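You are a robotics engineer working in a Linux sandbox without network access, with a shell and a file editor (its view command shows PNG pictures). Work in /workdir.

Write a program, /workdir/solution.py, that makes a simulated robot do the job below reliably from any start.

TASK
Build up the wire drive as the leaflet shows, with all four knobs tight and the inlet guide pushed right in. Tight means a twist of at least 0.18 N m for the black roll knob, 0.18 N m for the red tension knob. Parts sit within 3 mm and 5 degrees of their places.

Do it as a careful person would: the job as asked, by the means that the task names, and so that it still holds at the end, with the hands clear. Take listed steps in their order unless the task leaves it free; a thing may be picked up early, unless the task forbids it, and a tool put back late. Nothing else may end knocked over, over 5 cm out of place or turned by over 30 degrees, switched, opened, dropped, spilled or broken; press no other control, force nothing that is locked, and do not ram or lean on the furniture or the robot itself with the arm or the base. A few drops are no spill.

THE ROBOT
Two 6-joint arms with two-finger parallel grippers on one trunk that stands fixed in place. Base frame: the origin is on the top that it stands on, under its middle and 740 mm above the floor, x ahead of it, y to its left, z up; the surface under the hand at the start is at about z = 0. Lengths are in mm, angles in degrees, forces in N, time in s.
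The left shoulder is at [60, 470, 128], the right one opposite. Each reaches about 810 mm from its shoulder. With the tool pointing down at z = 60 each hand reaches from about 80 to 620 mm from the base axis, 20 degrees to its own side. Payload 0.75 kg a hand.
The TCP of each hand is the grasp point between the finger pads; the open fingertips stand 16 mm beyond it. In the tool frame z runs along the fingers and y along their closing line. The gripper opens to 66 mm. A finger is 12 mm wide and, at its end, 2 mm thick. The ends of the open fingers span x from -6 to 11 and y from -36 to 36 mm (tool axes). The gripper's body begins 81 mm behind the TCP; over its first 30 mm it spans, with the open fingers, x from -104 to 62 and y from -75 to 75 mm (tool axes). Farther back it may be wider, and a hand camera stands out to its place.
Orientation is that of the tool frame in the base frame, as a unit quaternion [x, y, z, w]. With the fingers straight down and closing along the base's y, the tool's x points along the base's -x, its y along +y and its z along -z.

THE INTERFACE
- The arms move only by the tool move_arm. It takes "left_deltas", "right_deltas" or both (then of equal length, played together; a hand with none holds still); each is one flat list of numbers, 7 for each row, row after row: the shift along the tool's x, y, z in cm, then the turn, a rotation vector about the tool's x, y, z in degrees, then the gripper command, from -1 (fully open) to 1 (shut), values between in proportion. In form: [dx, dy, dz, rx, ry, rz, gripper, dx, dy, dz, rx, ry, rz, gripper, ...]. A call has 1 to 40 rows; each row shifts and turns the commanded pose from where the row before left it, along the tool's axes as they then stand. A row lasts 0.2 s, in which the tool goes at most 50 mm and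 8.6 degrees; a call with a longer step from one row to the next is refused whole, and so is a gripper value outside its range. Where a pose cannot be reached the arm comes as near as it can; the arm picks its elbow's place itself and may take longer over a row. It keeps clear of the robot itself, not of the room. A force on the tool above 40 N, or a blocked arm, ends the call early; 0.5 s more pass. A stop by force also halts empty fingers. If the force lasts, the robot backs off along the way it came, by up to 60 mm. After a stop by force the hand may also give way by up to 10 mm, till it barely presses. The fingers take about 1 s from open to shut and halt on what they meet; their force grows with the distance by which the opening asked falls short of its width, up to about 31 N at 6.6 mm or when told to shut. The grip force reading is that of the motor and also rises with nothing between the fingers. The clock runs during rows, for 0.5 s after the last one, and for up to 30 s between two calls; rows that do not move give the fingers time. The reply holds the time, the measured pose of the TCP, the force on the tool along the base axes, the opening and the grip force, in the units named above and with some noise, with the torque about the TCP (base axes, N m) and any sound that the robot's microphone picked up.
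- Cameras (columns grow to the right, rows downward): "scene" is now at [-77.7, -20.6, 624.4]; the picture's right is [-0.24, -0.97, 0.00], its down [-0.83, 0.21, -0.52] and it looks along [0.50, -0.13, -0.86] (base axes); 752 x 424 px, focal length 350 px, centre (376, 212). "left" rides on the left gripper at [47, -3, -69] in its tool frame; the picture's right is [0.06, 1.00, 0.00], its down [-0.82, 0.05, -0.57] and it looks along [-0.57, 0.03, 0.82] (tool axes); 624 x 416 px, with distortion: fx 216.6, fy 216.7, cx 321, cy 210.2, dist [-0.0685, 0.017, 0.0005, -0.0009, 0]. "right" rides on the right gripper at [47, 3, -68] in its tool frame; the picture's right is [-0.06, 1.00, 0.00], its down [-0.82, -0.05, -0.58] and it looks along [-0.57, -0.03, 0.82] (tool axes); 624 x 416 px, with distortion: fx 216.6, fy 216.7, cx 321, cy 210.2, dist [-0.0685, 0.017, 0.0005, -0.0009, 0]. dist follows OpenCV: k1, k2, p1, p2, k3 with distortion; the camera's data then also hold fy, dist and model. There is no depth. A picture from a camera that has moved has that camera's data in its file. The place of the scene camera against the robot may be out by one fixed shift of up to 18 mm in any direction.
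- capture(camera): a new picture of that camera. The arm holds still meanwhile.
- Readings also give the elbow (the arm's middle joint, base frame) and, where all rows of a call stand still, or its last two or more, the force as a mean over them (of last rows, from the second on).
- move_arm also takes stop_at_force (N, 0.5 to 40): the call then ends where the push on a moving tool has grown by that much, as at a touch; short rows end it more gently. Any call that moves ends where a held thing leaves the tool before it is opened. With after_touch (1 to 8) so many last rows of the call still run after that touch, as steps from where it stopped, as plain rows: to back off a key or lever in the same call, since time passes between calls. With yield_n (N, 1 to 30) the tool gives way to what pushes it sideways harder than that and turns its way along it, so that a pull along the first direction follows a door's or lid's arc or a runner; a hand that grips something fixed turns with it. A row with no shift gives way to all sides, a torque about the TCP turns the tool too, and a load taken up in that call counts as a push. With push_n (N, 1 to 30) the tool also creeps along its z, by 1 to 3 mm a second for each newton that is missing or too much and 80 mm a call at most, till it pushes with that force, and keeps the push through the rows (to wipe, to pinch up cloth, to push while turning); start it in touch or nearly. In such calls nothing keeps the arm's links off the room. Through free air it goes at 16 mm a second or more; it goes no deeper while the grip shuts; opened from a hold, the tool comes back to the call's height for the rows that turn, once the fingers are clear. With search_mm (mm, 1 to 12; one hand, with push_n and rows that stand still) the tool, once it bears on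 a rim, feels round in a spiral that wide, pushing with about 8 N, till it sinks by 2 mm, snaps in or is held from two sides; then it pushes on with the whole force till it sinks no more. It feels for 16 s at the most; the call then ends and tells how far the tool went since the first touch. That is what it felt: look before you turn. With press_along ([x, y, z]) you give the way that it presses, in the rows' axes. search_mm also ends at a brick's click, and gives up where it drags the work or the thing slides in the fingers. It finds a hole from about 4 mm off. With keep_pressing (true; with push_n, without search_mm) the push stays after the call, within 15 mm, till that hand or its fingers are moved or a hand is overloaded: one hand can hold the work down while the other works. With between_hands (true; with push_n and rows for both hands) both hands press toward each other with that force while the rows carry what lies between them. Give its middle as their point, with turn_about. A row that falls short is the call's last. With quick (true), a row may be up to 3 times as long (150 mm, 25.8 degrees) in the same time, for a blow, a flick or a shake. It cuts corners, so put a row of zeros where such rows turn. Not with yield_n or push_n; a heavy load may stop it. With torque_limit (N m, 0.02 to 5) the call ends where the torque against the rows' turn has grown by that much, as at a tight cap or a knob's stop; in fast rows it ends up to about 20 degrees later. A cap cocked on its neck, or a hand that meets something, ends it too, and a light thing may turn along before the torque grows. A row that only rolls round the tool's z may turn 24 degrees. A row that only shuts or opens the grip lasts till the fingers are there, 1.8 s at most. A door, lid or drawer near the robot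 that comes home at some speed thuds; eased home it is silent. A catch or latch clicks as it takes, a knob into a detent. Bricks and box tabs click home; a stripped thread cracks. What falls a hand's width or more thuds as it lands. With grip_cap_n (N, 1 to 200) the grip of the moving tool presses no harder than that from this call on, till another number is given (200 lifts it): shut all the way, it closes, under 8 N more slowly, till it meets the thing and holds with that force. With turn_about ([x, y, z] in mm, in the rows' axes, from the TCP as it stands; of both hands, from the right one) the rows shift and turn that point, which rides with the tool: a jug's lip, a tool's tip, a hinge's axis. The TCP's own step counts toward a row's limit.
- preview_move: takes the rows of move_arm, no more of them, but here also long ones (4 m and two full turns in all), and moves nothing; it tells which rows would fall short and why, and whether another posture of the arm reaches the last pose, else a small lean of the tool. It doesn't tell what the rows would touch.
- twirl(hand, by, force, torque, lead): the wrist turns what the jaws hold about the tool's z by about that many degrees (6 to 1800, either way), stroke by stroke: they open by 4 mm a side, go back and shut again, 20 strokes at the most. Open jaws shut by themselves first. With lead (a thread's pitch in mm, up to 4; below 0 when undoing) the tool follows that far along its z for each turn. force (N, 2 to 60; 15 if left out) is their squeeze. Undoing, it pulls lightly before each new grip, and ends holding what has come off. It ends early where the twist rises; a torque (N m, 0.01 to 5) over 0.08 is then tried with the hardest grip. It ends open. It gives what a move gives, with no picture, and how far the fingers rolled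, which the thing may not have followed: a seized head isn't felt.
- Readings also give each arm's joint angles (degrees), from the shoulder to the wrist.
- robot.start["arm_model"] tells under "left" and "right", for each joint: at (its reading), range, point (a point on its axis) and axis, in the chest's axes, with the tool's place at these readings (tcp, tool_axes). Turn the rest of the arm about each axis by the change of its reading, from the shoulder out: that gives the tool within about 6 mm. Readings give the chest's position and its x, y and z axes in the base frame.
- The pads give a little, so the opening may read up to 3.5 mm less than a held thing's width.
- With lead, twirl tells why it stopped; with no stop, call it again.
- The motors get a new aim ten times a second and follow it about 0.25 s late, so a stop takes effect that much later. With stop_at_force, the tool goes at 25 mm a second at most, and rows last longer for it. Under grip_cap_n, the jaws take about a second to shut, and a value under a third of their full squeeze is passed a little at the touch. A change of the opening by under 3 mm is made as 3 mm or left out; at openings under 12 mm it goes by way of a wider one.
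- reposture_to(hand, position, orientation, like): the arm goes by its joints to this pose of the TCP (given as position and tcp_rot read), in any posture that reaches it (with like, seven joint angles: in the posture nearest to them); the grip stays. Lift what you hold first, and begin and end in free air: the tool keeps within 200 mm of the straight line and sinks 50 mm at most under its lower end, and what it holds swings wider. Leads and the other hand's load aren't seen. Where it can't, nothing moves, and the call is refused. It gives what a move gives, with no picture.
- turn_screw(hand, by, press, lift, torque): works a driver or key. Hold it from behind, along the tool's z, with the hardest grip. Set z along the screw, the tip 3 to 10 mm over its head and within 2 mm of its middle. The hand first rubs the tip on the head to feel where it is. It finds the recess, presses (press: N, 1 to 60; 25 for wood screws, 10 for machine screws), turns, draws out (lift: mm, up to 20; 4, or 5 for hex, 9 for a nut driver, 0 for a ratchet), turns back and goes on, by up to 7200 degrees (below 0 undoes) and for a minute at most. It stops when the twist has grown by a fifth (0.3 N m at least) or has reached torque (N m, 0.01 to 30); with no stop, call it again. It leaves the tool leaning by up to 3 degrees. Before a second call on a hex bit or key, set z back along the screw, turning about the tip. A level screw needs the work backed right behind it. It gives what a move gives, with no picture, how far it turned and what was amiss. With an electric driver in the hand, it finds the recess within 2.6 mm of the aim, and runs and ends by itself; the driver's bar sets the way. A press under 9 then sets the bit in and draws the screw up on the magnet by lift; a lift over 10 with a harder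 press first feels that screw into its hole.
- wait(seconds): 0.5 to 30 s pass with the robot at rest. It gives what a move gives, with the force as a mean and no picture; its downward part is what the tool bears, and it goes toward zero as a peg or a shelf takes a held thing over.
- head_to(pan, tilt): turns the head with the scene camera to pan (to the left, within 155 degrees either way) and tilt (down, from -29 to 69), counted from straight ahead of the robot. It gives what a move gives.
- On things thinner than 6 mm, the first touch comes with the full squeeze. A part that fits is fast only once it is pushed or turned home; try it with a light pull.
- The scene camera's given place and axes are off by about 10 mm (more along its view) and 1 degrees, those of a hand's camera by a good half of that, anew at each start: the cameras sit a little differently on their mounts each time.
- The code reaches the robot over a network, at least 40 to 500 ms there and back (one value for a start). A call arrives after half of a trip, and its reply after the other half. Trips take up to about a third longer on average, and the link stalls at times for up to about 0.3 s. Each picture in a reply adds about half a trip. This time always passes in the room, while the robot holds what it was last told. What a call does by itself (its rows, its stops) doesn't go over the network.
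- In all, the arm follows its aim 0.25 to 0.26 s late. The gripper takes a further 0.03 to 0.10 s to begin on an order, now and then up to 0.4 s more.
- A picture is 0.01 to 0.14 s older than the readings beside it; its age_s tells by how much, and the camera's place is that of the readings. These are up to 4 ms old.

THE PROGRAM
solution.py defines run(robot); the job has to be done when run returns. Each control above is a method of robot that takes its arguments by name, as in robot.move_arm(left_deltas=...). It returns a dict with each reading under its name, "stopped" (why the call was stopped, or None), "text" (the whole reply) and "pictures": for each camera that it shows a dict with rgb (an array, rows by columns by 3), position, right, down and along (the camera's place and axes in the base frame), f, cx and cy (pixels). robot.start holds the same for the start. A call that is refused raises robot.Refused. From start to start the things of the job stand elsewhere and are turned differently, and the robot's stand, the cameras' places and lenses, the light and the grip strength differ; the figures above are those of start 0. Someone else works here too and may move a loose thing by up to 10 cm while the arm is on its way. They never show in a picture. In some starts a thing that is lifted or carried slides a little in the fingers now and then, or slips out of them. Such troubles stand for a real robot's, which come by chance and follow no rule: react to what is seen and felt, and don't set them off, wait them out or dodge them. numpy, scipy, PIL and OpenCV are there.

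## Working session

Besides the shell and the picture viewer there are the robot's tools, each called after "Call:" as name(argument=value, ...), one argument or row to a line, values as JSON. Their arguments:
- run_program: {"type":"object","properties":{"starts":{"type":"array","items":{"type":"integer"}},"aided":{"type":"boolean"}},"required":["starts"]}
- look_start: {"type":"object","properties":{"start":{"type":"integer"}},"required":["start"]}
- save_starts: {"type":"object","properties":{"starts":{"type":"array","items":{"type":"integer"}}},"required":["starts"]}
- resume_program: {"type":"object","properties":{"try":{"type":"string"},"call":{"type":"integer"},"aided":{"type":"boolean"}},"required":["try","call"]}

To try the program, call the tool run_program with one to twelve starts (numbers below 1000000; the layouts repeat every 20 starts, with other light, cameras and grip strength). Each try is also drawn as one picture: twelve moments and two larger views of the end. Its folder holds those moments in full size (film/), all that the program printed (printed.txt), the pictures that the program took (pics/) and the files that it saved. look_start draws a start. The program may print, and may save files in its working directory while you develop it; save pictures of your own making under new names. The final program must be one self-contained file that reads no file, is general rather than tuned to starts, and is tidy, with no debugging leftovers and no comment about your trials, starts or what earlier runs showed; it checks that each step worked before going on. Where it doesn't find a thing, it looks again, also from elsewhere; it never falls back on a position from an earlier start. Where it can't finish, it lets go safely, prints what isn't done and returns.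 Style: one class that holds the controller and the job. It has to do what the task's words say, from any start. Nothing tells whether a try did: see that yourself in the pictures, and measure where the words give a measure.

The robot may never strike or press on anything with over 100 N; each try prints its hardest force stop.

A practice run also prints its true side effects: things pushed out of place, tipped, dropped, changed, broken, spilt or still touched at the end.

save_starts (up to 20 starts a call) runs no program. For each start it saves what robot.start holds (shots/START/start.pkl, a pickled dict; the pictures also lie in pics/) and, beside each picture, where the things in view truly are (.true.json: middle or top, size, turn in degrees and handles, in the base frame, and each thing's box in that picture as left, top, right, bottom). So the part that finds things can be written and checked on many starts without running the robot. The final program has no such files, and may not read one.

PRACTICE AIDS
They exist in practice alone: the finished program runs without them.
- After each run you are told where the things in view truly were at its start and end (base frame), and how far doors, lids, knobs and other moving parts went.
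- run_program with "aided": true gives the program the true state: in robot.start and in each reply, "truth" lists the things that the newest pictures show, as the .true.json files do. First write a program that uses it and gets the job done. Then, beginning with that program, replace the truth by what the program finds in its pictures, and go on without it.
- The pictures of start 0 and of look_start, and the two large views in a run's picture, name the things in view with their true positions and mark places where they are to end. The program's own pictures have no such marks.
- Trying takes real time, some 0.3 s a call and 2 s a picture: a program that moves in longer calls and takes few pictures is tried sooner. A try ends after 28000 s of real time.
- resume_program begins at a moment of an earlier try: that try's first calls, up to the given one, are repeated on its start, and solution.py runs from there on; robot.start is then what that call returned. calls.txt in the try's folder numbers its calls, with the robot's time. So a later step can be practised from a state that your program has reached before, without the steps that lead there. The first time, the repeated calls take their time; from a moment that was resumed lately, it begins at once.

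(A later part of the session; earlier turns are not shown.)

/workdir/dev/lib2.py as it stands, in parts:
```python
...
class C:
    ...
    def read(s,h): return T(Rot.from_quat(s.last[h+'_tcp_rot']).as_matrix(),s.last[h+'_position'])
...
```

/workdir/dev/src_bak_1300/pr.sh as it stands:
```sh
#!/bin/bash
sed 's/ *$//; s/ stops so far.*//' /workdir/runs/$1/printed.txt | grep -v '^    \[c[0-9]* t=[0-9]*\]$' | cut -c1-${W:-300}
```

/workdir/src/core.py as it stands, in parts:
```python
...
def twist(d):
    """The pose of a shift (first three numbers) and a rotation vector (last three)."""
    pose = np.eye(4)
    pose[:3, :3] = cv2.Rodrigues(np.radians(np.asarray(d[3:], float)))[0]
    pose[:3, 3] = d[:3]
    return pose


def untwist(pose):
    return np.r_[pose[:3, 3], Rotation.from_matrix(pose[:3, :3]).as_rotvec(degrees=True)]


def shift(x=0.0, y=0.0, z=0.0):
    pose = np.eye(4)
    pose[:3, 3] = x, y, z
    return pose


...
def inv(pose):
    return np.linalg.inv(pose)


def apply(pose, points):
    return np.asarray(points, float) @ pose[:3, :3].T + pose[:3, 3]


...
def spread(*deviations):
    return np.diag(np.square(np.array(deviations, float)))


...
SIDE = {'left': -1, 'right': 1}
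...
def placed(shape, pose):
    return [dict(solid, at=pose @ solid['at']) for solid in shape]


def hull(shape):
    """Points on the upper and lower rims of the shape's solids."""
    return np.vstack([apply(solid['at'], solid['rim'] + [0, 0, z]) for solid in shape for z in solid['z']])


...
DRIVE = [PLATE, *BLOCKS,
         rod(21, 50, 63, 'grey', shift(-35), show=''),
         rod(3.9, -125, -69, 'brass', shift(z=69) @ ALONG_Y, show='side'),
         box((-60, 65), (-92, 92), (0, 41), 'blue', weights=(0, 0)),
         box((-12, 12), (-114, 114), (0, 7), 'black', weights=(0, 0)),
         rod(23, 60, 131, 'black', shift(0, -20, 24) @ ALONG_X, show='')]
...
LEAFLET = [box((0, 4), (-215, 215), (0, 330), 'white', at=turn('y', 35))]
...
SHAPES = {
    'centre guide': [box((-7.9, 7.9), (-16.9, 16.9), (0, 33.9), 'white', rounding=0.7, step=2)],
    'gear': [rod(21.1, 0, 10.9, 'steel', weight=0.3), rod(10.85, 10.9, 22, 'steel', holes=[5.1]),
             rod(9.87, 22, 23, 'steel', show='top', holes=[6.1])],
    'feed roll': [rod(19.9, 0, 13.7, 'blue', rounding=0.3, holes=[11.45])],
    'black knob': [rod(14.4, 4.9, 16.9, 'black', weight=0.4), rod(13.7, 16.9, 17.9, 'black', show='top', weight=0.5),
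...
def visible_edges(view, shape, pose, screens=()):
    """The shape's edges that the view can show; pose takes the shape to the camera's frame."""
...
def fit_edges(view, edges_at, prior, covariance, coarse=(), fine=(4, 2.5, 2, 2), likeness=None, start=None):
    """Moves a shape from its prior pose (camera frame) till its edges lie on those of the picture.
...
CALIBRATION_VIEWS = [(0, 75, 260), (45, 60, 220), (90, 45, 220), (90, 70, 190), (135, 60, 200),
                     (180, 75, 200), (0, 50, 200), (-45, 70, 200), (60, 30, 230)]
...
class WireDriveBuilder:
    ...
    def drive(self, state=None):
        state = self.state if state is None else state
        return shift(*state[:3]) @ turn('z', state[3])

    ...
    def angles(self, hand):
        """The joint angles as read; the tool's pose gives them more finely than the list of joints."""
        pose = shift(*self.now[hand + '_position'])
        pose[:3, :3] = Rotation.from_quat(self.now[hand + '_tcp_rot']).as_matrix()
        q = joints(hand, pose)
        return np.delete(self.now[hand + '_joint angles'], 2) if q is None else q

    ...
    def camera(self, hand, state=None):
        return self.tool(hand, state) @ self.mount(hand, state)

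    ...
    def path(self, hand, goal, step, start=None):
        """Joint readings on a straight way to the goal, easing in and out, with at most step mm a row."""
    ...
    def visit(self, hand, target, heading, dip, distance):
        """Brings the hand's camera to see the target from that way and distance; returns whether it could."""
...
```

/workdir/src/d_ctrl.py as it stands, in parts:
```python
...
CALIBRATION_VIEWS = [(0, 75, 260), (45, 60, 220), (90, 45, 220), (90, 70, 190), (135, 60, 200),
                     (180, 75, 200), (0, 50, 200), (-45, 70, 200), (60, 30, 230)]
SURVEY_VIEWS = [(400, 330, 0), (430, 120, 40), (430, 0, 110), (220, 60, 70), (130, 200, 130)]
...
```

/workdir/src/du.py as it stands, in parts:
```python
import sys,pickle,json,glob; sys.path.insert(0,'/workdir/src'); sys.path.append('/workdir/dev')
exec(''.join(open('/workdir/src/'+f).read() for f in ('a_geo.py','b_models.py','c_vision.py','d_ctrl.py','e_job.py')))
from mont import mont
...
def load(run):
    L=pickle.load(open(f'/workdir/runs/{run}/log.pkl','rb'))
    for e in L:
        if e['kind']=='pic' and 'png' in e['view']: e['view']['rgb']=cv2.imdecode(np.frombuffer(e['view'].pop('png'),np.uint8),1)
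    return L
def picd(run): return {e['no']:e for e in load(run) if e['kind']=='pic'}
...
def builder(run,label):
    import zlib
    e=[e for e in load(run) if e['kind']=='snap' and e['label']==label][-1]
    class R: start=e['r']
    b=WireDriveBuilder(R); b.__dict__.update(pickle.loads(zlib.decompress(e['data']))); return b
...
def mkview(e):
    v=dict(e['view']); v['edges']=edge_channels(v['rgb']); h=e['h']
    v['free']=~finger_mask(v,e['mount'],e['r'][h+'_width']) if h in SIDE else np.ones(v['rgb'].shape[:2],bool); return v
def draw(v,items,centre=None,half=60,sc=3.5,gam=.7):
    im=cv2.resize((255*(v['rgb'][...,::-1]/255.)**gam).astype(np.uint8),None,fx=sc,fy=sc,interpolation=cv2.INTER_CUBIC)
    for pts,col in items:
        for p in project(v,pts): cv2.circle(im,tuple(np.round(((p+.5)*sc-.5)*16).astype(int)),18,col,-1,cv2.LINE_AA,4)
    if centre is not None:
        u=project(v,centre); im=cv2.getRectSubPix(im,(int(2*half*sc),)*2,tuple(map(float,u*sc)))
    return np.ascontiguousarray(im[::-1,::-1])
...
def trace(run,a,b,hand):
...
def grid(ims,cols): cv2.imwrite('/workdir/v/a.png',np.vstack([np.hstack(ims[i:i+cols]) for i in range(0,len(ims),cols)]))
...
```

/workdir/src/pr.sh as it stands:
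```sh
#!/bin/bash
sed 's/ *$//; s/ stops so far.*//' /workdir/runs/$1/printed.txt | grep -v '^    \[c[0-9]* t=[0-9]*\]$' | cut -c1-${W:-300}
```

View /workdir/v/a.png

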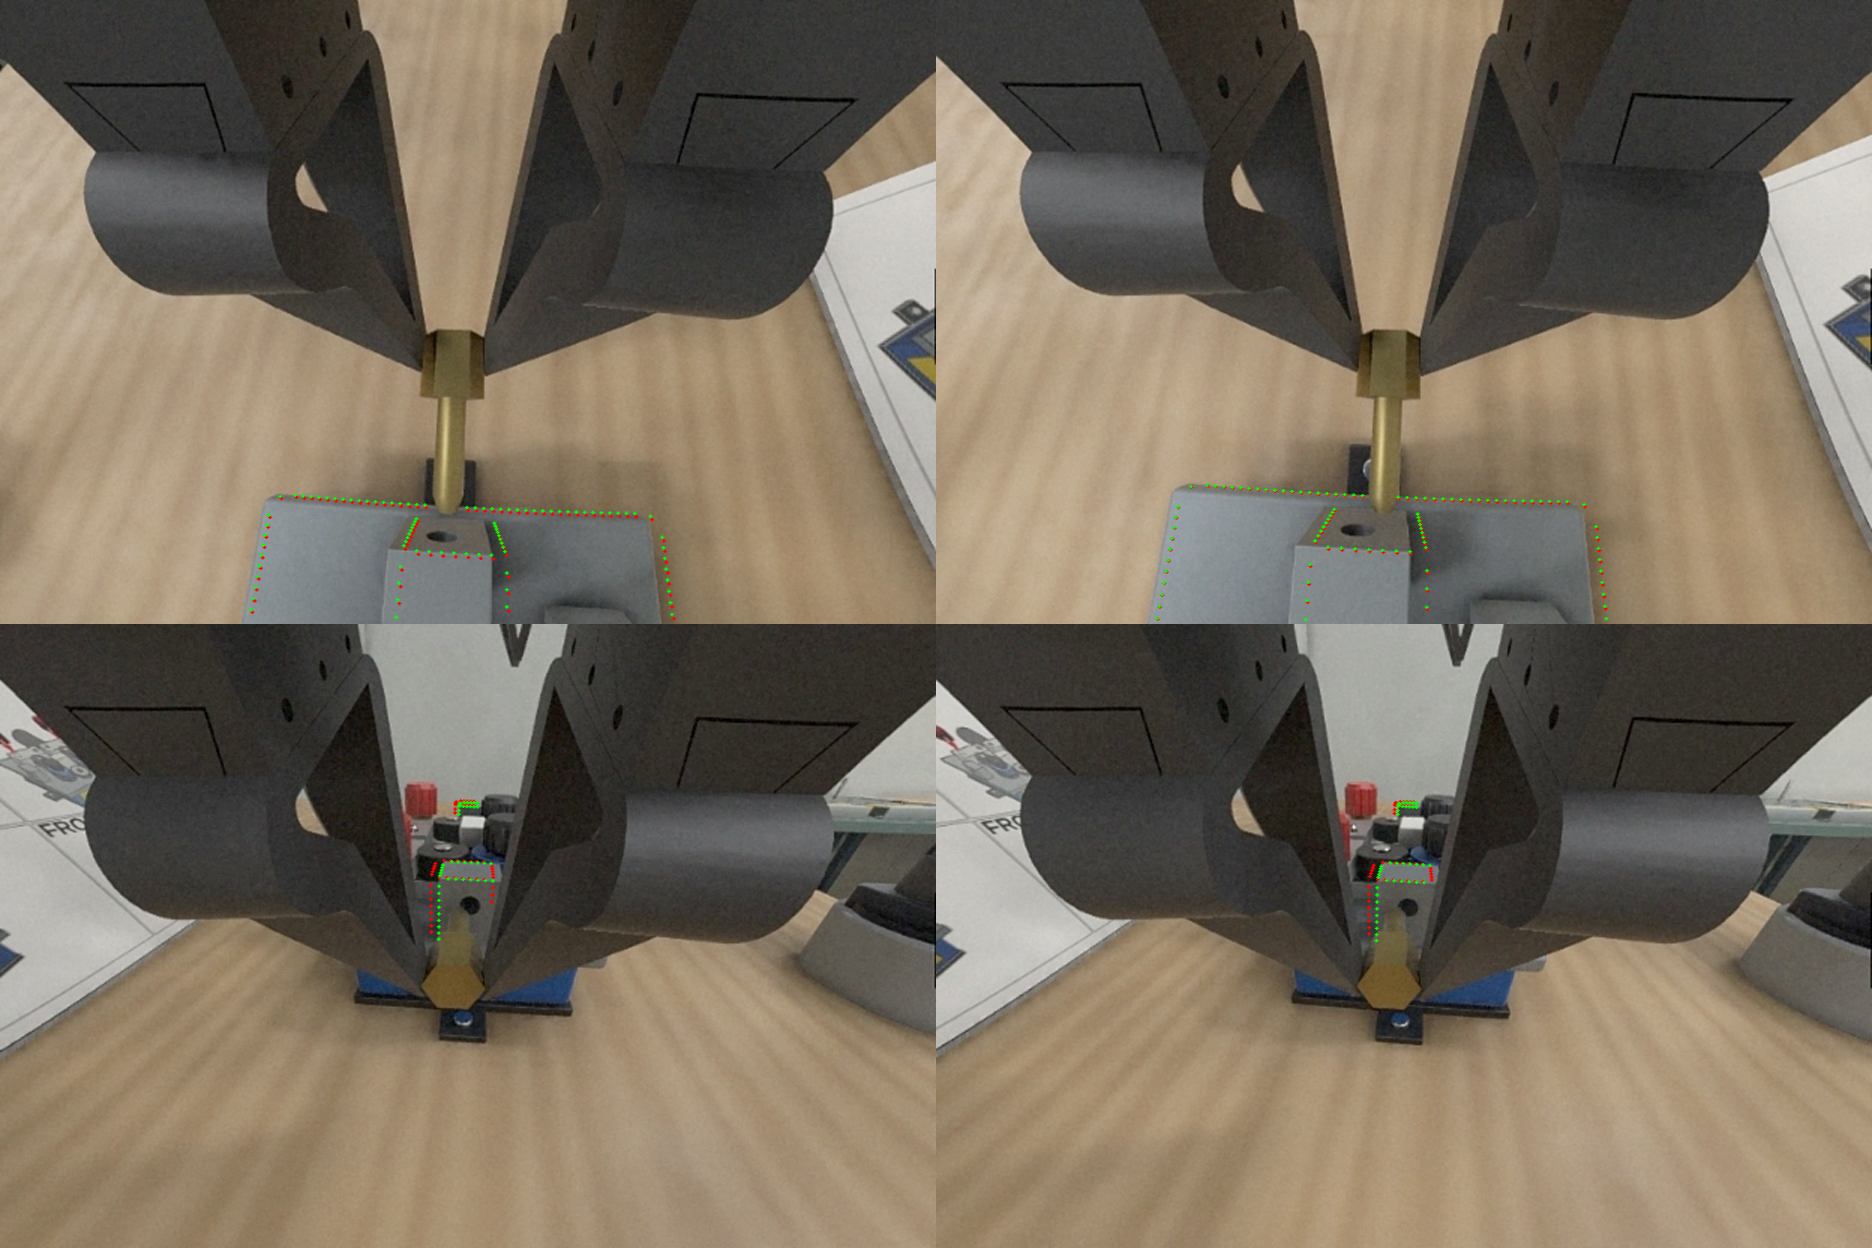

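```bash
cd /workdir/src; for r in ../runs/01[79]_*; do echo "$r: $(sed -n '/== STEP/,$p' $r/printed.txt | grep -a ' drive ' | awk '{printf "%s%s:%s ", $1,substr($3,1,1),$4}' | cut -c1-200)"; done; python - <<'E'
import sys; sys.argv=['x']; sys.path.insert(0,'/workdir/src')
from du import *
run='019_start103'; L=load(run); b=builder(run,11); fin=b.state; print(fin)
for e in L:
    if e['kind']=='pic' and 'drive' in e and e['h']=='left' and e['no']<113:
        b.now=e['r']; b.state=fin; pred=inv(b.camera('left'))@b.drive(); seen=inv(e['cam'])@e['drive']
        print(e['no'],untwist(inv(pred)@seen),b.angles('left').round(),e['state'][:4],e['state'][4:10])
E
```

```text
../runs/017_start11: Thei:built. 
../runs/017_start12: Thei:built. 
../runs/017_start15: 
../runs/017_start16: Thei:built. 
../runs/017_start19: 
../runs/017_start22: Thei:built. 
../runs/017_start26: Thei:built. 
../runs/017_start4: Thei:built. 
../runs/017_start5: 
../runs/017_start7: #149l:0.50 #150l:0.53 Thei:built. 
../runs/017_start8: Thei:built. 
../runs/017_start9: Thei:built. 
../runs/019_start100: Thei:built. 
../runs/019_start101: #116l:0.35 #117l:0.34 Thei:built. 
../runs/019_start103: #111l:0.50 #112l:0.51 #114l:0.46 #115l:0.46 #122l:0.50 #123l:0.34 #126l:0.45 #133l:0.39 #134l:0.43 #136l:0.54 #137l:0.45 #144l:0.54 #145l:0.39 #148l:0.38 #155l:0.52 #156l:0.42 #158l:0.58 #159l:0.33 #1
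../runs/019_start105: #165l:0.44 Thei:built. 
../runs/019_start108: 
../runs/019_start110: Thei:built. 
../runs/019_start113: #122l:0.39 #123l:0.44 #125l:0.41 #126l:0.45 #128l:0.37 #129l:0.43 Thei:built. 
../runs/019_start114: Thei:built. 
../runs/019_start115: Thei:built. 
../runs/019_start117: 
../runs/019_start118: 
../runs/019_start119: #40l:0.55 #41l:0.56 #114l:0.43 #115l:0.49 #117l:0.43 #118l:0.55 Thei:built. 
[297.72 -51.42  -0.33  -0.47  -2.3   -0.68   0.35   6.07  -0.58  -2.06   0.79   3.4   -5.8    0.16  -0.22   0.27  -1.61  -0.09   0.08   2.65  -0.61   0.18  -0.52  -1.72  -9.97  -0.26  -0.19  -0.04]
3 [ 0.27 -0.95 -0.39 -0.12 -0.36  0.01] [ 64.  32.  35.   6. 116.  67.] [290. -34.  -0.  -0.] [-0. -0. -0. -0. -0. -0.]
4 [ 0.34 -0.   -0.51  0.04 -0.21  0.1 ] [ 71.  30.  56. -10.  87.  26.] [282.93 -59.6   -0.01  -0.15] [-0.43 -0.48 -0.22  6.24 -0.73  0.07]
5 [-1.53  0.23 -1.29  0.06 -0.13  0.21] [ 59.  15.  86.   8.  60. -36.] [282.25 -58.63  -0.12  -0.97] [-0.56 -0.8   0.43  6.11 -0.83 -1.02]
6 [-0.37 -0.19  0.29  0.02  0.08 -0.  ] [ 66.  43.  36.  -6. 104. -23.] [283.18 -60.84  -0.06  -1.1 ] [-0.61 -0.33 -0.32  6.13 -0.64 -1.25]
7 [-1.46  0.44 -0.05  0.13  0.19  0.  ] [ 59.  40.  41.   3.  98. -74.] [283.02 -60.82  -0.28  -1.37] [-0.64 -0.25 -0.39  6.19 -0.54 -1.47]
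8 [-0.04  0.39  0.64  0.43  0.14 -0.02] [  66.   45.   27.  -12.  107. -115.] [282.7  -60.8   -0.39  -1.3 ] [-0.6  -0.3  -0.29  6.21 -0.62 -1.37]
9 [ 0.37  0.39 -0.24  0.41 -0.22 -0.01] [ 68.  40.  32.  -5. 109. 114.] [284.48 -60.33  -0.56  -1.41] [-0.81 -0.16 -0.45  6.23 -0.51 -1.64]
10 [ 0.64  0.83 -1.55  0.36 -0.42  0.34] [ 73.   0. 115. -24.  27.  27.] [283.74 -60.69  -0.33  -1.46] [-0.71 -0.2  -0.45  6.21 -0.53 -1.56]
24 [ 0.16 -0.07  0.14  0.03 -0.03  0.01] [ 66.  40.  52.  -1.  78. -25.] [299.2  -53.24  -0.79  -0.04] [-2.36 -0.37 -0.1   6.1  -0.65 -1.78]
25 [-0.    0.05 -0.1   0.07 -0.07  0.  ] [ 66.  39.  57.   0.  73. -26.] [299.12 -53.22  -0.81  -0.02] [-2.36 -0.36 -0.1   6.11 -0.64 -1.75]
27 [0.18 0.02 0.36 0.08 0.   0.02] [ 66.  40.  51.  -0.  79. -26.] [299.04 -53.19  -0.75  -0.02] [-2.36 -0.36 -0.11  6.13 -0.63 -1.73]
30 [-0.28 -0.12  0.11  0.05  0.03  0.11] [ 68.  40.  49.  -6.  93. -22.] [299.04 -53.2   -0.71  -0.01] [-2.36 -0.36 -0.11  6.13 -0.64 -1.73]
31 [-0.14 -0.15  0.05  0.04 -0.01  0.12] [ 68.  39.  53.  -6.  89. -22.] [299.   -53.19  -0.72  -0.01] [-2.36 -0.36 -0.1   6.13 -0.63 -1.73]
33 [-0.23 -0.23  0.16  0.06  0.01  0.11] [ 68.  39.  53.  -6.  89. -22.] [298.97 -53.17  -0.75  -0.  ] [-2.36 -0.36 -0.1   6.14 -0.63 -1.73]
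36 [ 0.81 -0.31  0.18  0.02 -0.09  0.04] [ 66.  40.  52.  10.  72. -43.] [298.96 -53.18  -0.76   0.  ] [-2.37 -0.36 -0.1   6.14 -0.63 -1.73]
37 [ 0.74 -0.31  0.28  0.02 -0.09  0.05] [ 66.  40.  53.  11.  70. -43.] [298.88 -53.19  -0.77   0.04] [-2.36 -0.35 -0.1   6.14 -0.63 -1.69]
39 [ 0.78 -0.46  0.03  0.06 -0.1   0.03] [ 66.  40.  54.  11.  69. -43.] [298.86 -53.2   -0.78   0.05] [-2.35 -0.35 -0.1   6.14 -0.63 -1.67]
42 [-0.22  0.1   0.28  0.03 -0.02  0.09] [68. 39. 53. -6. 89. -8.] [298.85 -53.22  -0.78   0.06] [-2.35 -0.35 -0.1   6.14 -0.63 -1.66]
43 [-0.2  -0.32  0.69 -0.   -0.    0.1 ] [68. 42. 52. -7. 90. -8.] [298.82 -53.21  -0.77   0.06] [-2.35 -0.35 -0.1   6.14 -0.63 -1.66]
45 [-0.36  0.1  -0.1   0.11 -0.05  0.05] [68. 39. 53. -6. 89. -7.] [298.83 -53.23  -0.82   0.07] [-2.35 -0.34 -0.11  6.15 -0.63 -1.66]
111 [-0.  0.  0.  0.  0.  0.] [ 55.  13. 102.   5.  55. 139.] [297.72 -51.42  -0.33  -0.47] [-2.3  -0.68  0.35  6.07 -0.58 -2.06]
112 [0. 0. 0. 0. 0. 0.] [ 54.  14. 104.   8.  51. 135.] [297.72 -51.42  -0.33  -0.47] [-2.3  -0.68  0.35  6.07 -0.58 -2.06]
```

```bash
cd /workdir/src; grep -a "calibrated" ../runs/01[79]_*/printed.txt | sed 's/.*runs\///; s/\/printed.txt://; s/ *$//' | awk '{print $1,$4,NF-4}' | awk '{a[$1]=a[$1]" "$2":"$3} END{for(k in a) printf "%s%s; ", k,a[k]}'; echo; cat > t11.py <<'E'
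from du import *
class B(WireDriveBuilder):
    def route(s,h,g): s.g=g; return []
    def follow(s,*a,**k): return True
b0=builder('019_start103',0)
rng=np.random.default_rng(0)
for X,Y in ((340,-100),(340,-50),(340,0),(340,50),(290,-100),(290,50),(240,-50),(340,100)):
  for hand in SIDE:
    out=[]
    for k in range(3):
        class R: start=b0.now
        b=B(R); b.state[:2]=X+rng.normal()*8,Y+rng.normal()*8; b.state[4:]=np.r_[[*rng.normal(size=6)*[1.5,1,1,3,3,3],0,0,0,0,0,0]*2]; b.leaflet=placed(LEAFLET,shift(X+220,Y)); o=''
        for heading,dip,distance in CALIBRATION_VIEWS:
            n=next((i for i,nearer in enumerate((0,30,60,100,140,180)) if b.visit(hand,apply(b.drive(),[0,-0.7*nearer*SIDE[hand],55]),heading,dip,distance+.4*nearer)),'-'); o+=str(n)
        out.append(o)
    print(X,Y,hand,out)
E
python t11.py
```

```text
019_start114 left:9 right:8; 019_start105 left:9 right:9; 019_start115 left:9 right:9; 019_start117 left:3 left:3 left:3; 019_start108 left:9 right:10; 019_start118 left:3 left:3 left:3; 017_start11 left:9 right:9; 019_start119 left:5 right:9; 017_start4 left:4 right:10; 017_start12 left:10 right:9; 017_start5 left:9 right:9; 017_start22 left:3 left:5 right:9; 019_start100 left:6 right:9; 017_start7 left:4 right:9; 017_start15 left:10 right:9; 019_start110 left:8 right:7; 019_start101 left:8 right:9; 017_start8 left:9 right:8; 017_start16 left:9 right:9; 017_start9 left:9 right:7; 017_start26 left:6 right:8; 019_start103 left:8 right:8; 019_start113 left:7 right:8; 017_start19 left:5 right:9; 
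340 -100 left ['-1045-2-0', '-1045---0', '-1045---0']
340 -100 right ['000000000', '000000000', '000000000']
340 -50 left ['-00224040', '500223040', '-00234040']
340 -50 right ['000000000', '000000000', '000000000']
340 0 left ['300001010', '300001020', '300000010']
340 0 right ['300001020', '200000000', '300001020']
340 50 left ['000000000', '000000000', '000000000']
340 50 right ['-00335050', '500224-40', '-00224040']
290 -100 left ['-00335--0', '-00335--3', '-00324-50']
290 -100 right ['000000-00', '000000000', '000000-00']
290 50 left ['000000000', '000000-00', '000000-00']
290 50 right ['400102-30', '300001-20', '400002-20']
240 -50 left ['2-0000-1-', '3-0000-1-', '320001-1-']
240 -50 right ['000000-00', '000000-01', '000000-00']
340 100 left ['000000000', '000000000', '000000000']
340 100 right ['-2045---0', '-1045---0', '-205--3-0']
```

```bash
cd /workdir/src; python - <<'E'
def sub(f,a,b,n=1):
    s=open(f).read(); assert s.count(a)==n,(f,a,s.count(a)); open(f,'w').write(s.replace(a,b))
sub('d_ctrl.py','''(180, 75, 200), (0, 50, 200), (-45, 70, 200), (60, 30, 230)]''','''(180, 75, 200), (0, 50, 200), (-45, 70, 200), (60, 30, 230),
                     (30, 40, 220), (100, 30, 200), (65, 50, 190), (15, 30, 230), (70, 20, 280)]''')
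E
python t11.py | grep -v "\['000000"; cat > t12.py <<'E'
from du import *
ims=[]
for run,no,d in (('019_start103',123,(-2.85,0.05,-0.85,0.18,-0.4,0.05)),('019_start103',111,(-3.6,0.7,0,0,0,0)),('019_start100',0,0),('019_start114',0,0),('019_start115',0,0),('019_start110',0,0)):
    P=picd(run)
    if not no: no=[n for n,e in P.items() if 'drive' in e and e['held'][e['h']] and e['held'][e['h']]['kind']=='inlet guide'][1]; d=[0]*6
    e=P[no]; b=builder(run,11); b.now=e['r']; b.state=e['state']; v=mkview(e); M=inv(e['cam'])@e['drive']@twist(d)
    hidden=placed(placed(SHAPES['inlet guide'],e['tool']@e['held']['left']['grip']),inv(b.drive()))
    M,_,sh=fit_edges(v,lambda p:visible_edges(v,DRIVE,p,hidden+b.fitted),M,spread(1,1,1,.3,.3,.3))
    a=np.radians(np.arange(0,360,20)); ring=np.c_[4.1*np.cos(a),98+0*a,69+4.1*np.sin(a)]; print(run,no,sh)
    ims.append(draw(v,[(apply(M,visible_edges(v,DRIVE,M,hidden+b.fitted)[:,:3]),(0,255,0)),(apply(M,ring),(0,0,255))],centre=apply(M,[0,98,69]),half=35,sc=7))
grid(ims,3)
E
python t12.py
```

```text
340 -100 left ['-1045-2-0-00-0', '-1045---0-00-0', '-1045---0-00-0']
340 -50 left ['-00224040000-0', '500223040-00-0', '-00234040000-0']
340 0 left ['300001010000-0', '300001020000-0', '300000010000-0']
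340 0 right ['300001020000-0', '200000000000-0', '300001020400-0']
340 50 right ['-00335050000-0', '500224-40-00-0', '-00224040-00-0']
290 -100 left ['-00335--0-00-0', '-00335--3-00-0', '-00324-50-00-0']
290 50 right ['400102-30-00-0', '300001-20-00-0', '400002-20-00-0']
240 -50 left ['2-0000-1--00-0', '3-0000-1--00-0', '320001-1--00-0']
340 100 right ['-2045---0-00-0', '-1045---0-00-0', '-205--3-0-00-0']
019_start103 123 0.9743589743589743
019_start103 111 0.9542857142857143
019_start100 111 0.972972972972973
019_start114 132 0.930635838150289
019_start115 130 0.9464285714285714
019_start110 130 0.9487179487179487
```

View /workdir/v/a.png

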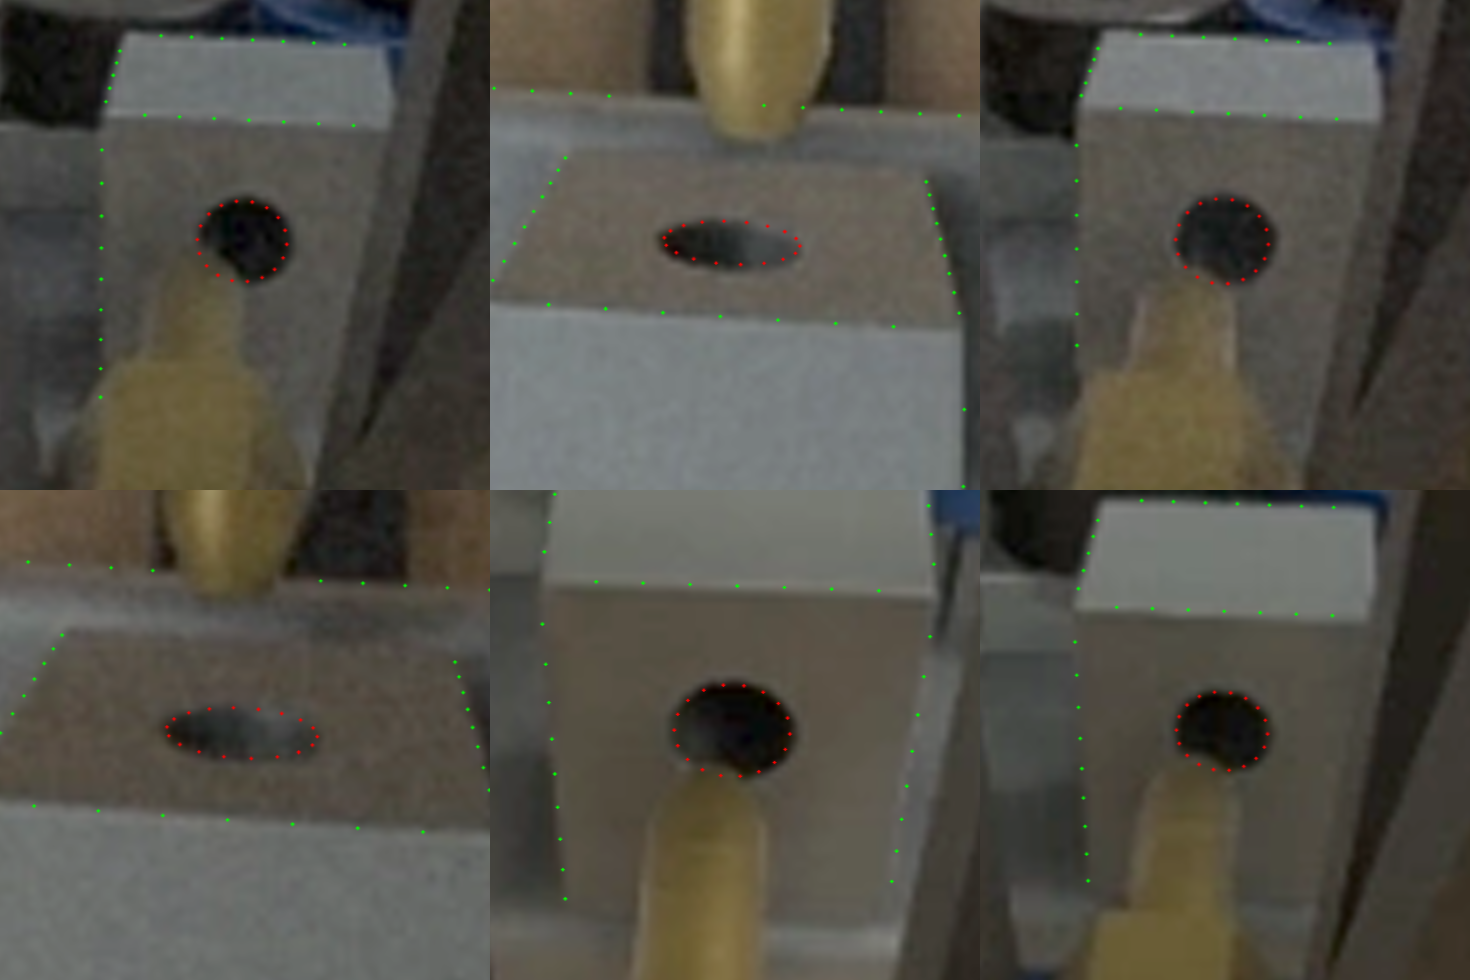

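```bash
cd /workdir/src; cat >> du.py <<'E'
def tr(run,p0,p1,hand=None):
    L=load(run); n=[i for i,e in enumerate(L) if e['kind']=='pic' and e['no'] in (p0,p1)]; hand=hand or L[n[0]]['h']
    a=[e['n'] for e in L[n[0]:n[1]] if 'n' in e]; trace(run,a[0],a[-1],hand)
E
python - <<'E' | cut -c1-230
import sys; sys.argv=['x']; sys.path.insert(0,'/workdir/src')
from du import *
tr('019_start115',26,28); tr('019_start115',62,64); print(); tr('019_start105',63,66); print(); tr('019_start105',79,80)
E
grep -a -h -B1 "pressed" ../runs/01[79]_*/printed.txt | grep -a "held.*knob" | awk '{gsub(/[\[\]]/," "); printf "%s:%.1f,%.1f ", substr($3,1,1),$7,$9}'
```

```text
92 rows 18 sum [-4.19  0.03 10.84  0.97 10.59  0.23] {} -> [-4.79  0.97 98.47] tilt 10.2 roll -117 w 32.8 F [5.3, 9.6, 1.4] 
   pic 27
94 rows 3 sum [-6.33  2.67 22.62 -1.89 -0.95 -0.45] {} -> [-5.28  0.94 98.05] tilt 10.8 roll -116 w 32.8 F [1.5, 2.3, 13.6] 
95 rows 4 sum [-2.54  1.56 10.04 -0.03 -1.16 -0.23] {} -> [-5.2   0.64 98.08] tilt 10.6 roll -117 w 32.8 F [1.1, 2.0, 19.0] 
96 rows 1 sum [0 0 0 0 0 0] {'hand': 'right', 'position': [334.5441256562249, 4.432358026566737, 110.24891740314825], 'orientation': [0.9948835362869037, 0.01008008226997955, 0.09509329909448673, -0.0325945644858471], 'like': [62.
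97 rows 5 sum [  4.33  -2.21 -24.73   0.95   0.31   0.  ] {} -> [ -4.79   0.93 112.8 ] tilt 10.4 roll -117 w 32.8 F [0.5, -0.3, -3.3] 
100 rows 40 sum [-28.98  61.78   8.41  -6.43  -1.82 138.09] {} -> [-89.72   2.    97.52] tilt 2.5 roll 26 w 32.8 F [3.2, 9.2, -0.9] 
101 rows 18 sum [21.73  9.27 35.28  0.06  2.43 42.49] {} -> [-115.69    1.62   71.09] tilt 0.5 roll 70 w 32.8 F [2.2, 3.6, 0.7] 
   pic 28
302 rows 3 sum [ 5.18 -3.13 13.96 -0.28  0.24  0.13] {} -> [-20.85  42.01 118.81] tilt 0.2 roll -160 w 28.0 F [-2.2, -6.2, -0.2] 
   pic 63
304 rows 3 sum [-1.71  2.93  9.19  0.05 -1.4  -0.22] {} -> [-19.97  40.44 106.82] tilt 0.8 roll -160 w 28.0 F [-3.9, -7.2, -5.0] 
305 rows 2 sum [  0.96   0.7  -21.07   0.31   2.18  -0.04] {} -> [-19.38  40.75 118.4 ] tilt 0.2 roll -160 w 28.0 F [4.3, 8.2, 0.2] 
306 rows 1 sum [0 0 0 0 0 0] {'hand': 'right', 'position': [319.8854516323836, 43.55066701721882, 131.53273804823147], 'orientation': [0.9296577534422544, 0.36794082957804214, 0.010131177261370307, -0.01591749482240661], 'like': [
307 rows 7 sum [-0.28  0.14  1.1  -0.27 -0.72 -0.03] {} -> [-19.11  40.56 121.21] tilt 0.5 roll -160 w 28.0 F [0.1, -0.4, 0.1] 
310 rows 40 sum [-49.49  -6.06   0.77   0.95   1.11 120.1 ] {} -> [-83.43  41.08 108.61] tilt 0.2 roll -34 w 28.0 F [3.5, 9.9, -0.7] 
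311 rows 35 sum [ 17.93  24.05  53.7    0.7    0.04 102.27] {} -> [-118.81   41.27   67.01] tilt 0.7 roll 72 w 28.0 F [2.2, 3.9, 1.4] 
   pic 64

295 rows 3 sum [ 5.84 -1.39 14.53  0.69 -0.03  0.13] {} -> [-19.5   42.9  116.33] tilt 0.5 roll -160 w 28.6 F [1.2, 3.0, 1.6] 
   pic 64
297 rows 4 sum [ -3.09   0.99 -12.27   0.2    0.62  -0.18] {} -> [-20.51  38.99 113.89] tilt 0.5 roll -160 w 28.6 F [7.2, 14.6, 2.5] 
298 rows 2 sum [ 1.1   0.25 20.97 -1.13 -1.19  0.32] {} -> [-18.34  39.72 110.57] tilt 0.2 roll -160 w 28.6 F [-6.2, -10.8, -0.8] 
299 rows 5 sum [ -0.81  -3.68 -11.66   0.71   0.28  -0.3 ] {} -> [-21.    41.18 120.05] tilt 0.1 roll -160 w 28.6 F [-4.4, -7.9, -2.2] 
300 rows 5 sum [ 1.29  2.37 -8.55  0.6   1.44 -0.17] {} -> [-20.46  41.42 113.71] tilt 0.3 roll -160 w 28.6 F [7.2, 14.0, 2.1] 
301 rows 3 sum [ 0.57  2.35  2.77 -0.48  0.04  0.17] {} -> [-18.64  40.41 110.81] tilt 0.3 roll -160 w 28.6 F [7.1, 13.9, 1.9] 
302 rows 6 sum [-1.75 -2.28  6.59 -0.64 -1.54  0.2 ] {} -> [-19.94  39.75 119.22] tilt 0.3 roll -160 w 28.6 F [-6.4, -10.6, -3.3] 
303 rows 3 sum [ 0.75 -0.13  8.77 -0.2  -0.34 -0.38] {} -> [-19.78  40.43 112.45] tilt 0.4 roll -160 w 28.6 F [-2.7, -5.6, -0.2] 
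304 rows 4 sum [ -0.23  -2.56 -16.35   1.16   1.94   0.39] {} -> [-20.94  42.4  112.61] tilt 0.6 roll -160 w 28.6 F [8.0, 13.4, 1.2] 
305 rows 7 sum [ 0.02  4.67  8.   -0.75 -1.92 -0.37] {} -> [-19.93  41.09 118.42] tilt 0.3 roll -160 w 28.6 F [-5.1, -10.1, -1.8] 
306 rows 6 sum [  0.3    0.81 -10.     0.15   1.78   0.67] {} -> [-19.35  40.14 113.79] tilt 0.2 roll -160 w 28.6 F [7.1, 14.1, 1.0] 
307 rows 3 sum [-0.3  -1.95  2.84  0.69 -0.07  0.04] {} -> [-19.16  41.13 111.76] tilt 0.1 roll -160 w 28.6 F [7.0, 14.2, 2.3] 
308 rows 2 sum [0. 0. 0. 0. 0. 0.] {'push_n': 8, 'search_mm': 3} -> [-16.32  43.07 102.12] tilt 2.4 roll -159 w 27.7 F [-5.9, -9.8, -6.4] row 2 (right hand): it sank and bears again, or is held fro
   pic 65
310 rows 17 sum [  0.     0.     0.     0.     0.   323.64] {'push_n': 3} -> [ -1.03  32.11 102.93] tilt 2.0 roll -90 w 0.0 F [-5.4, -8.8, -2.2] row 5 (right hand): the held thing left the tool; the comma
311 rows 3 sum [0. 0. 0. 0. 0. 0.] {'push_n': 5} -> [ -0.83  32.27 113.74] tilt 2.2 roll -90 w 0.0 F [-6.7, -10.2, -2.2] 
312 rows 1 sum [0 0 0 0 0 0] {'hand': 'right', 'position': [339.77872395744674, 32.67306972355439, 128.82077385443196], 'orientation': [0.9655265621008907, -0.2565391649571963, -0.01347038443311423, -0.04200789763750429], 'like': 
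313 rows 2 sum [0. 0. 0. 0. 0. 0.] {} -> [ -0.55  32.87 110.94] tilt 2.1 roll -90 w 0.0 F [5.7, 8.8, 1.4] 
315 rows 22 sum [-22.3   -5.2   -9.71  -2.12  -1.84 -72.65] {} -> [-23.14  34.96 127.76] tilt 0.5 roll -160 w 0.0 F [-5.1, -9.4, -2.0] 
   pic 66

384 rows 3 sum [ 2.25  5.61 17.3  -1.23 -1.77  0.27] {} -> [-21.4   38.97 103.85] tilt 0.3 roll -160 w 40.0 F [-4.3, -7.2, -1.4] 
385 rows 2 sum [ 0.63 -1.64 -1.51  0.62  0.1   0.  ] {} -> [-20.38  40.35  95.2 ] tilt 1.0 roll -160 w 40.0 F [6.0, 9.7, 1.0] 
386 rows 3 sum [ -1.15  -2.01 -23.87   0.35   2.51  -0.29] {} -> [-19.5   38.82 110.16] tilt 0.4 roll -160 w 40.0 F [0.5, 0.1, -2.6] 
387 rows 2 sum [ 0.57 -2.45 18.76  0.17 -1.52  0.44] {} -> [-20.86  41.6  108.65] tilt 0.7 roll -160 w 40.0 F [-6.7, -10.9, -2.6] 
388 rows 2 sum [-4.28  4.39  7.16 -1.25 -1.57  0.17] {} -> [-20.8   38.88 104.37] tilt 0.3 roll -160 w 40.0 F [1.2, 1.2, 1.6] 
389 rows 2 sum [ 2.9  -1.14 -5.06  0.92  0.71 -0.35] {} -> [-21.35  40.26 101.58] tilt 0.4 roll -160 w 40.0 F [4.6, 7.6, 0.3] 
390 rows 2 sum [  0.69   0.46 -21.58   0.17   2.18  -0.11] {} -> [-20.53  39.83 112.62] tilt 0.5 roll -160 w 40.0 F [6.4, 10.8, 0.3] 
391 rows 1 sum [0 0 0 0 0 0] {'hand': 'right', 'position': [320.0239509357994, 40.36845880797029, 127.68822730758484], 'orientation': [0.9317601222637621, 0.36130619429833527, -0.0008007447918374499, -0.03578082347362633], 'like':
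392 rows 9 sum [ -7.16   1.15 -28.35  -0.32  -0.71  -0.33] {} -> [-23.71  32.67 145.17] tilt 0.2 roll -160 w 40.0 F [-5.6, -9.9, -3.3] 
394 rows 3 sum [-1.13 -1.53 -8.71  0.79  1.2  -0.29] {} -> [-24.12  32.91 140.36] tilt 0.3 roll -160 w 40.0 F [3.8, 5.6, -0.6] 
395 rows 1 sum [0. 0. 0. 0. 0. 0.] {} -> [-24.5   32.2  141.25] tilt 0.3 roll -160 w 55.2 F [-1.5, -2.0, -2.0] 
   pic 80
b:-0.3,-1.7 b:0.5,-1.7 r:-0.2,-0.7 r:-0.4,-1.0 b:-0.3,-1.7 b:-0.0,-1.1 r:-0.6,-0.8 r:-0.2,-1.0 b:-0.5,-0.8 b:-0.6,-1.7 r:-0.5,-0.7 r:-0.9,-1.3 b:-0.2,-1.1 b:-0.0,-0.9 r:-0.3,-1.2 r:-0.2,-1.0 b:0.1,-1.8 b:-0.8,-1.6 r:-1.1,-1.8 r:-0.0,-1.2 b:-0.3,-0.7 b:-0.2,-1.1 r:-0.2,-1.4 r:0.5,-0.9 b:-0.3,-1.3 b:-0.0,-0.4 r:-0.4,-0.5 r:-0.1,-0.8 b:-1.0,-1.4 b:-0.3,-1.0 b:-0.9,-0.7 r:0.3,-1.5 r:-0.0,-0.8 b:-2.0,-4.6 b:-1.1,-2.1 r:-3.1,-4.2 r:-1.4,-3.5 b:0.1,-0.6 b:-2.1,-1.6 r:0.1,-1.2 r:-0.8,-2.6 b:-1.2,-2.1 b:-0.1,-0.6 r:-0.8,-2.9 r:-1.3,-1.9 b:-1.4,-1.8 b:-1.1,-1.8 r:-4.3,-4.2 r:-1.0,-1.0 b:-1.4,-2.7 b:0.1,-1.4 r:-3.7,-4.5 r:-1.9,-4.0 b:-4.2,-6.2 b:-4.4,-4.6 r:-3.6,-4.1 r:-1.3,-4.8 b:-0.6,-1.1 b:-0.2,-2.5 r:-0.1,-0.4 r:-2.8,-4.3 b:-1.2,-0.7 b:0.1,-0.7 r:-0.7,-1.6 r:-0.8,-1.3 b:-0.5,-1.6 b:-0.5,-1.3 r:-0.8,-1.3 r:0.1,-1.6 b:-0.2,-0.9 b:0.1,-1.9 r:-0.4,-2.0 r:-0.4,-1.4 b:0.1,-1.4 b:0.2,-0.9 r:-0.3,-1.1 r:-1.0,-1.6 
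```

```bash
cd /workdir/src; cat > t13.py <<'E'
from du import *
run=sys.argv[1]; P=picd(run); ims=[]; nos=list(map(int,sys.argv[2:]))
for no in nos:
    e=P[no]; v=mkview(e); h=e['h']; g=P[no+1]['held'][h] or e['held'][h]; M=inv(e['mount'])@g['grip']
    ims.append(draw(v,[(apply(M,visible_edges(v,SHAPES[g['kind']],M)[:,:3]),(0,255,0))],centre=apply(M,hull(SHAPES[g['kind']]).mean(0)),half=100,sc=3))
grid(ims,3)
E
python t13.py 019_start115 25 26 27; W=200 ./pr.sh 019_start115 | grep -a -B3 -A12 "#25 held" | cut -c1-150
```

```text
  #23 plan right centre guide cost 0.8 fit tilt 0 [221.3    6.21  33.5 ] [335.3   -0.9   82.58]
  #24 loose [('centre guide', array([213.38,   4.4 ,  -0.45]), 46, 0.93)]
  #24 at grasp [-0.43 -0.32  1.91  0.07 -0.09  0.14]
  #25 held centre guide share 0.98 [ 0.9   0.11 -0.88 -0.24 -1.05  0.04] w 32.8
  #26 held centre guide share 0.91 [ 2.49 -0.09 -4.49  0.14 -9.09  0.17] w 32.8
  #27 held centre guide share 0.61 [ 0.01 -0.01  0.04 -0.09 -0.05  0.14] w 32.8
  #27 lined [-1.41 -1.2  22.26 -1.2   0.46  0.28] 1.9
centre guide: something is in the way of the seat
  #27 SETBACK
  #28 held centre guide share 0.80 [ 0.03  0.02 -0.29  0.01  0.62 -0.29] w 32.8
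  #28 set down [222.55   1.4    9.21   0.98  -9.53  -0.08] [0.2, -4.6, 16.1]
  #29 loose [('centre guide', array([220.54,   0.92,  -0.58]), 0, 0.92)]
  #29 plan right centre guide cost 0.8 fit tilt 0 [223.94   0.91  32.92] [335.4   -0.81  82.63]
  #30 loose [('centre guide', array([220.66,   1.07,  -0.71]), 0, 0.92)]
  #30 at grasp [-0.26  0.83 -0.76 -0.05 -0.12  0.04]
  #31 held centre guide share 0.94 [ 0.39 -0.03 -0.89 -0.1  -0.71 -0.21] w 32.8
```

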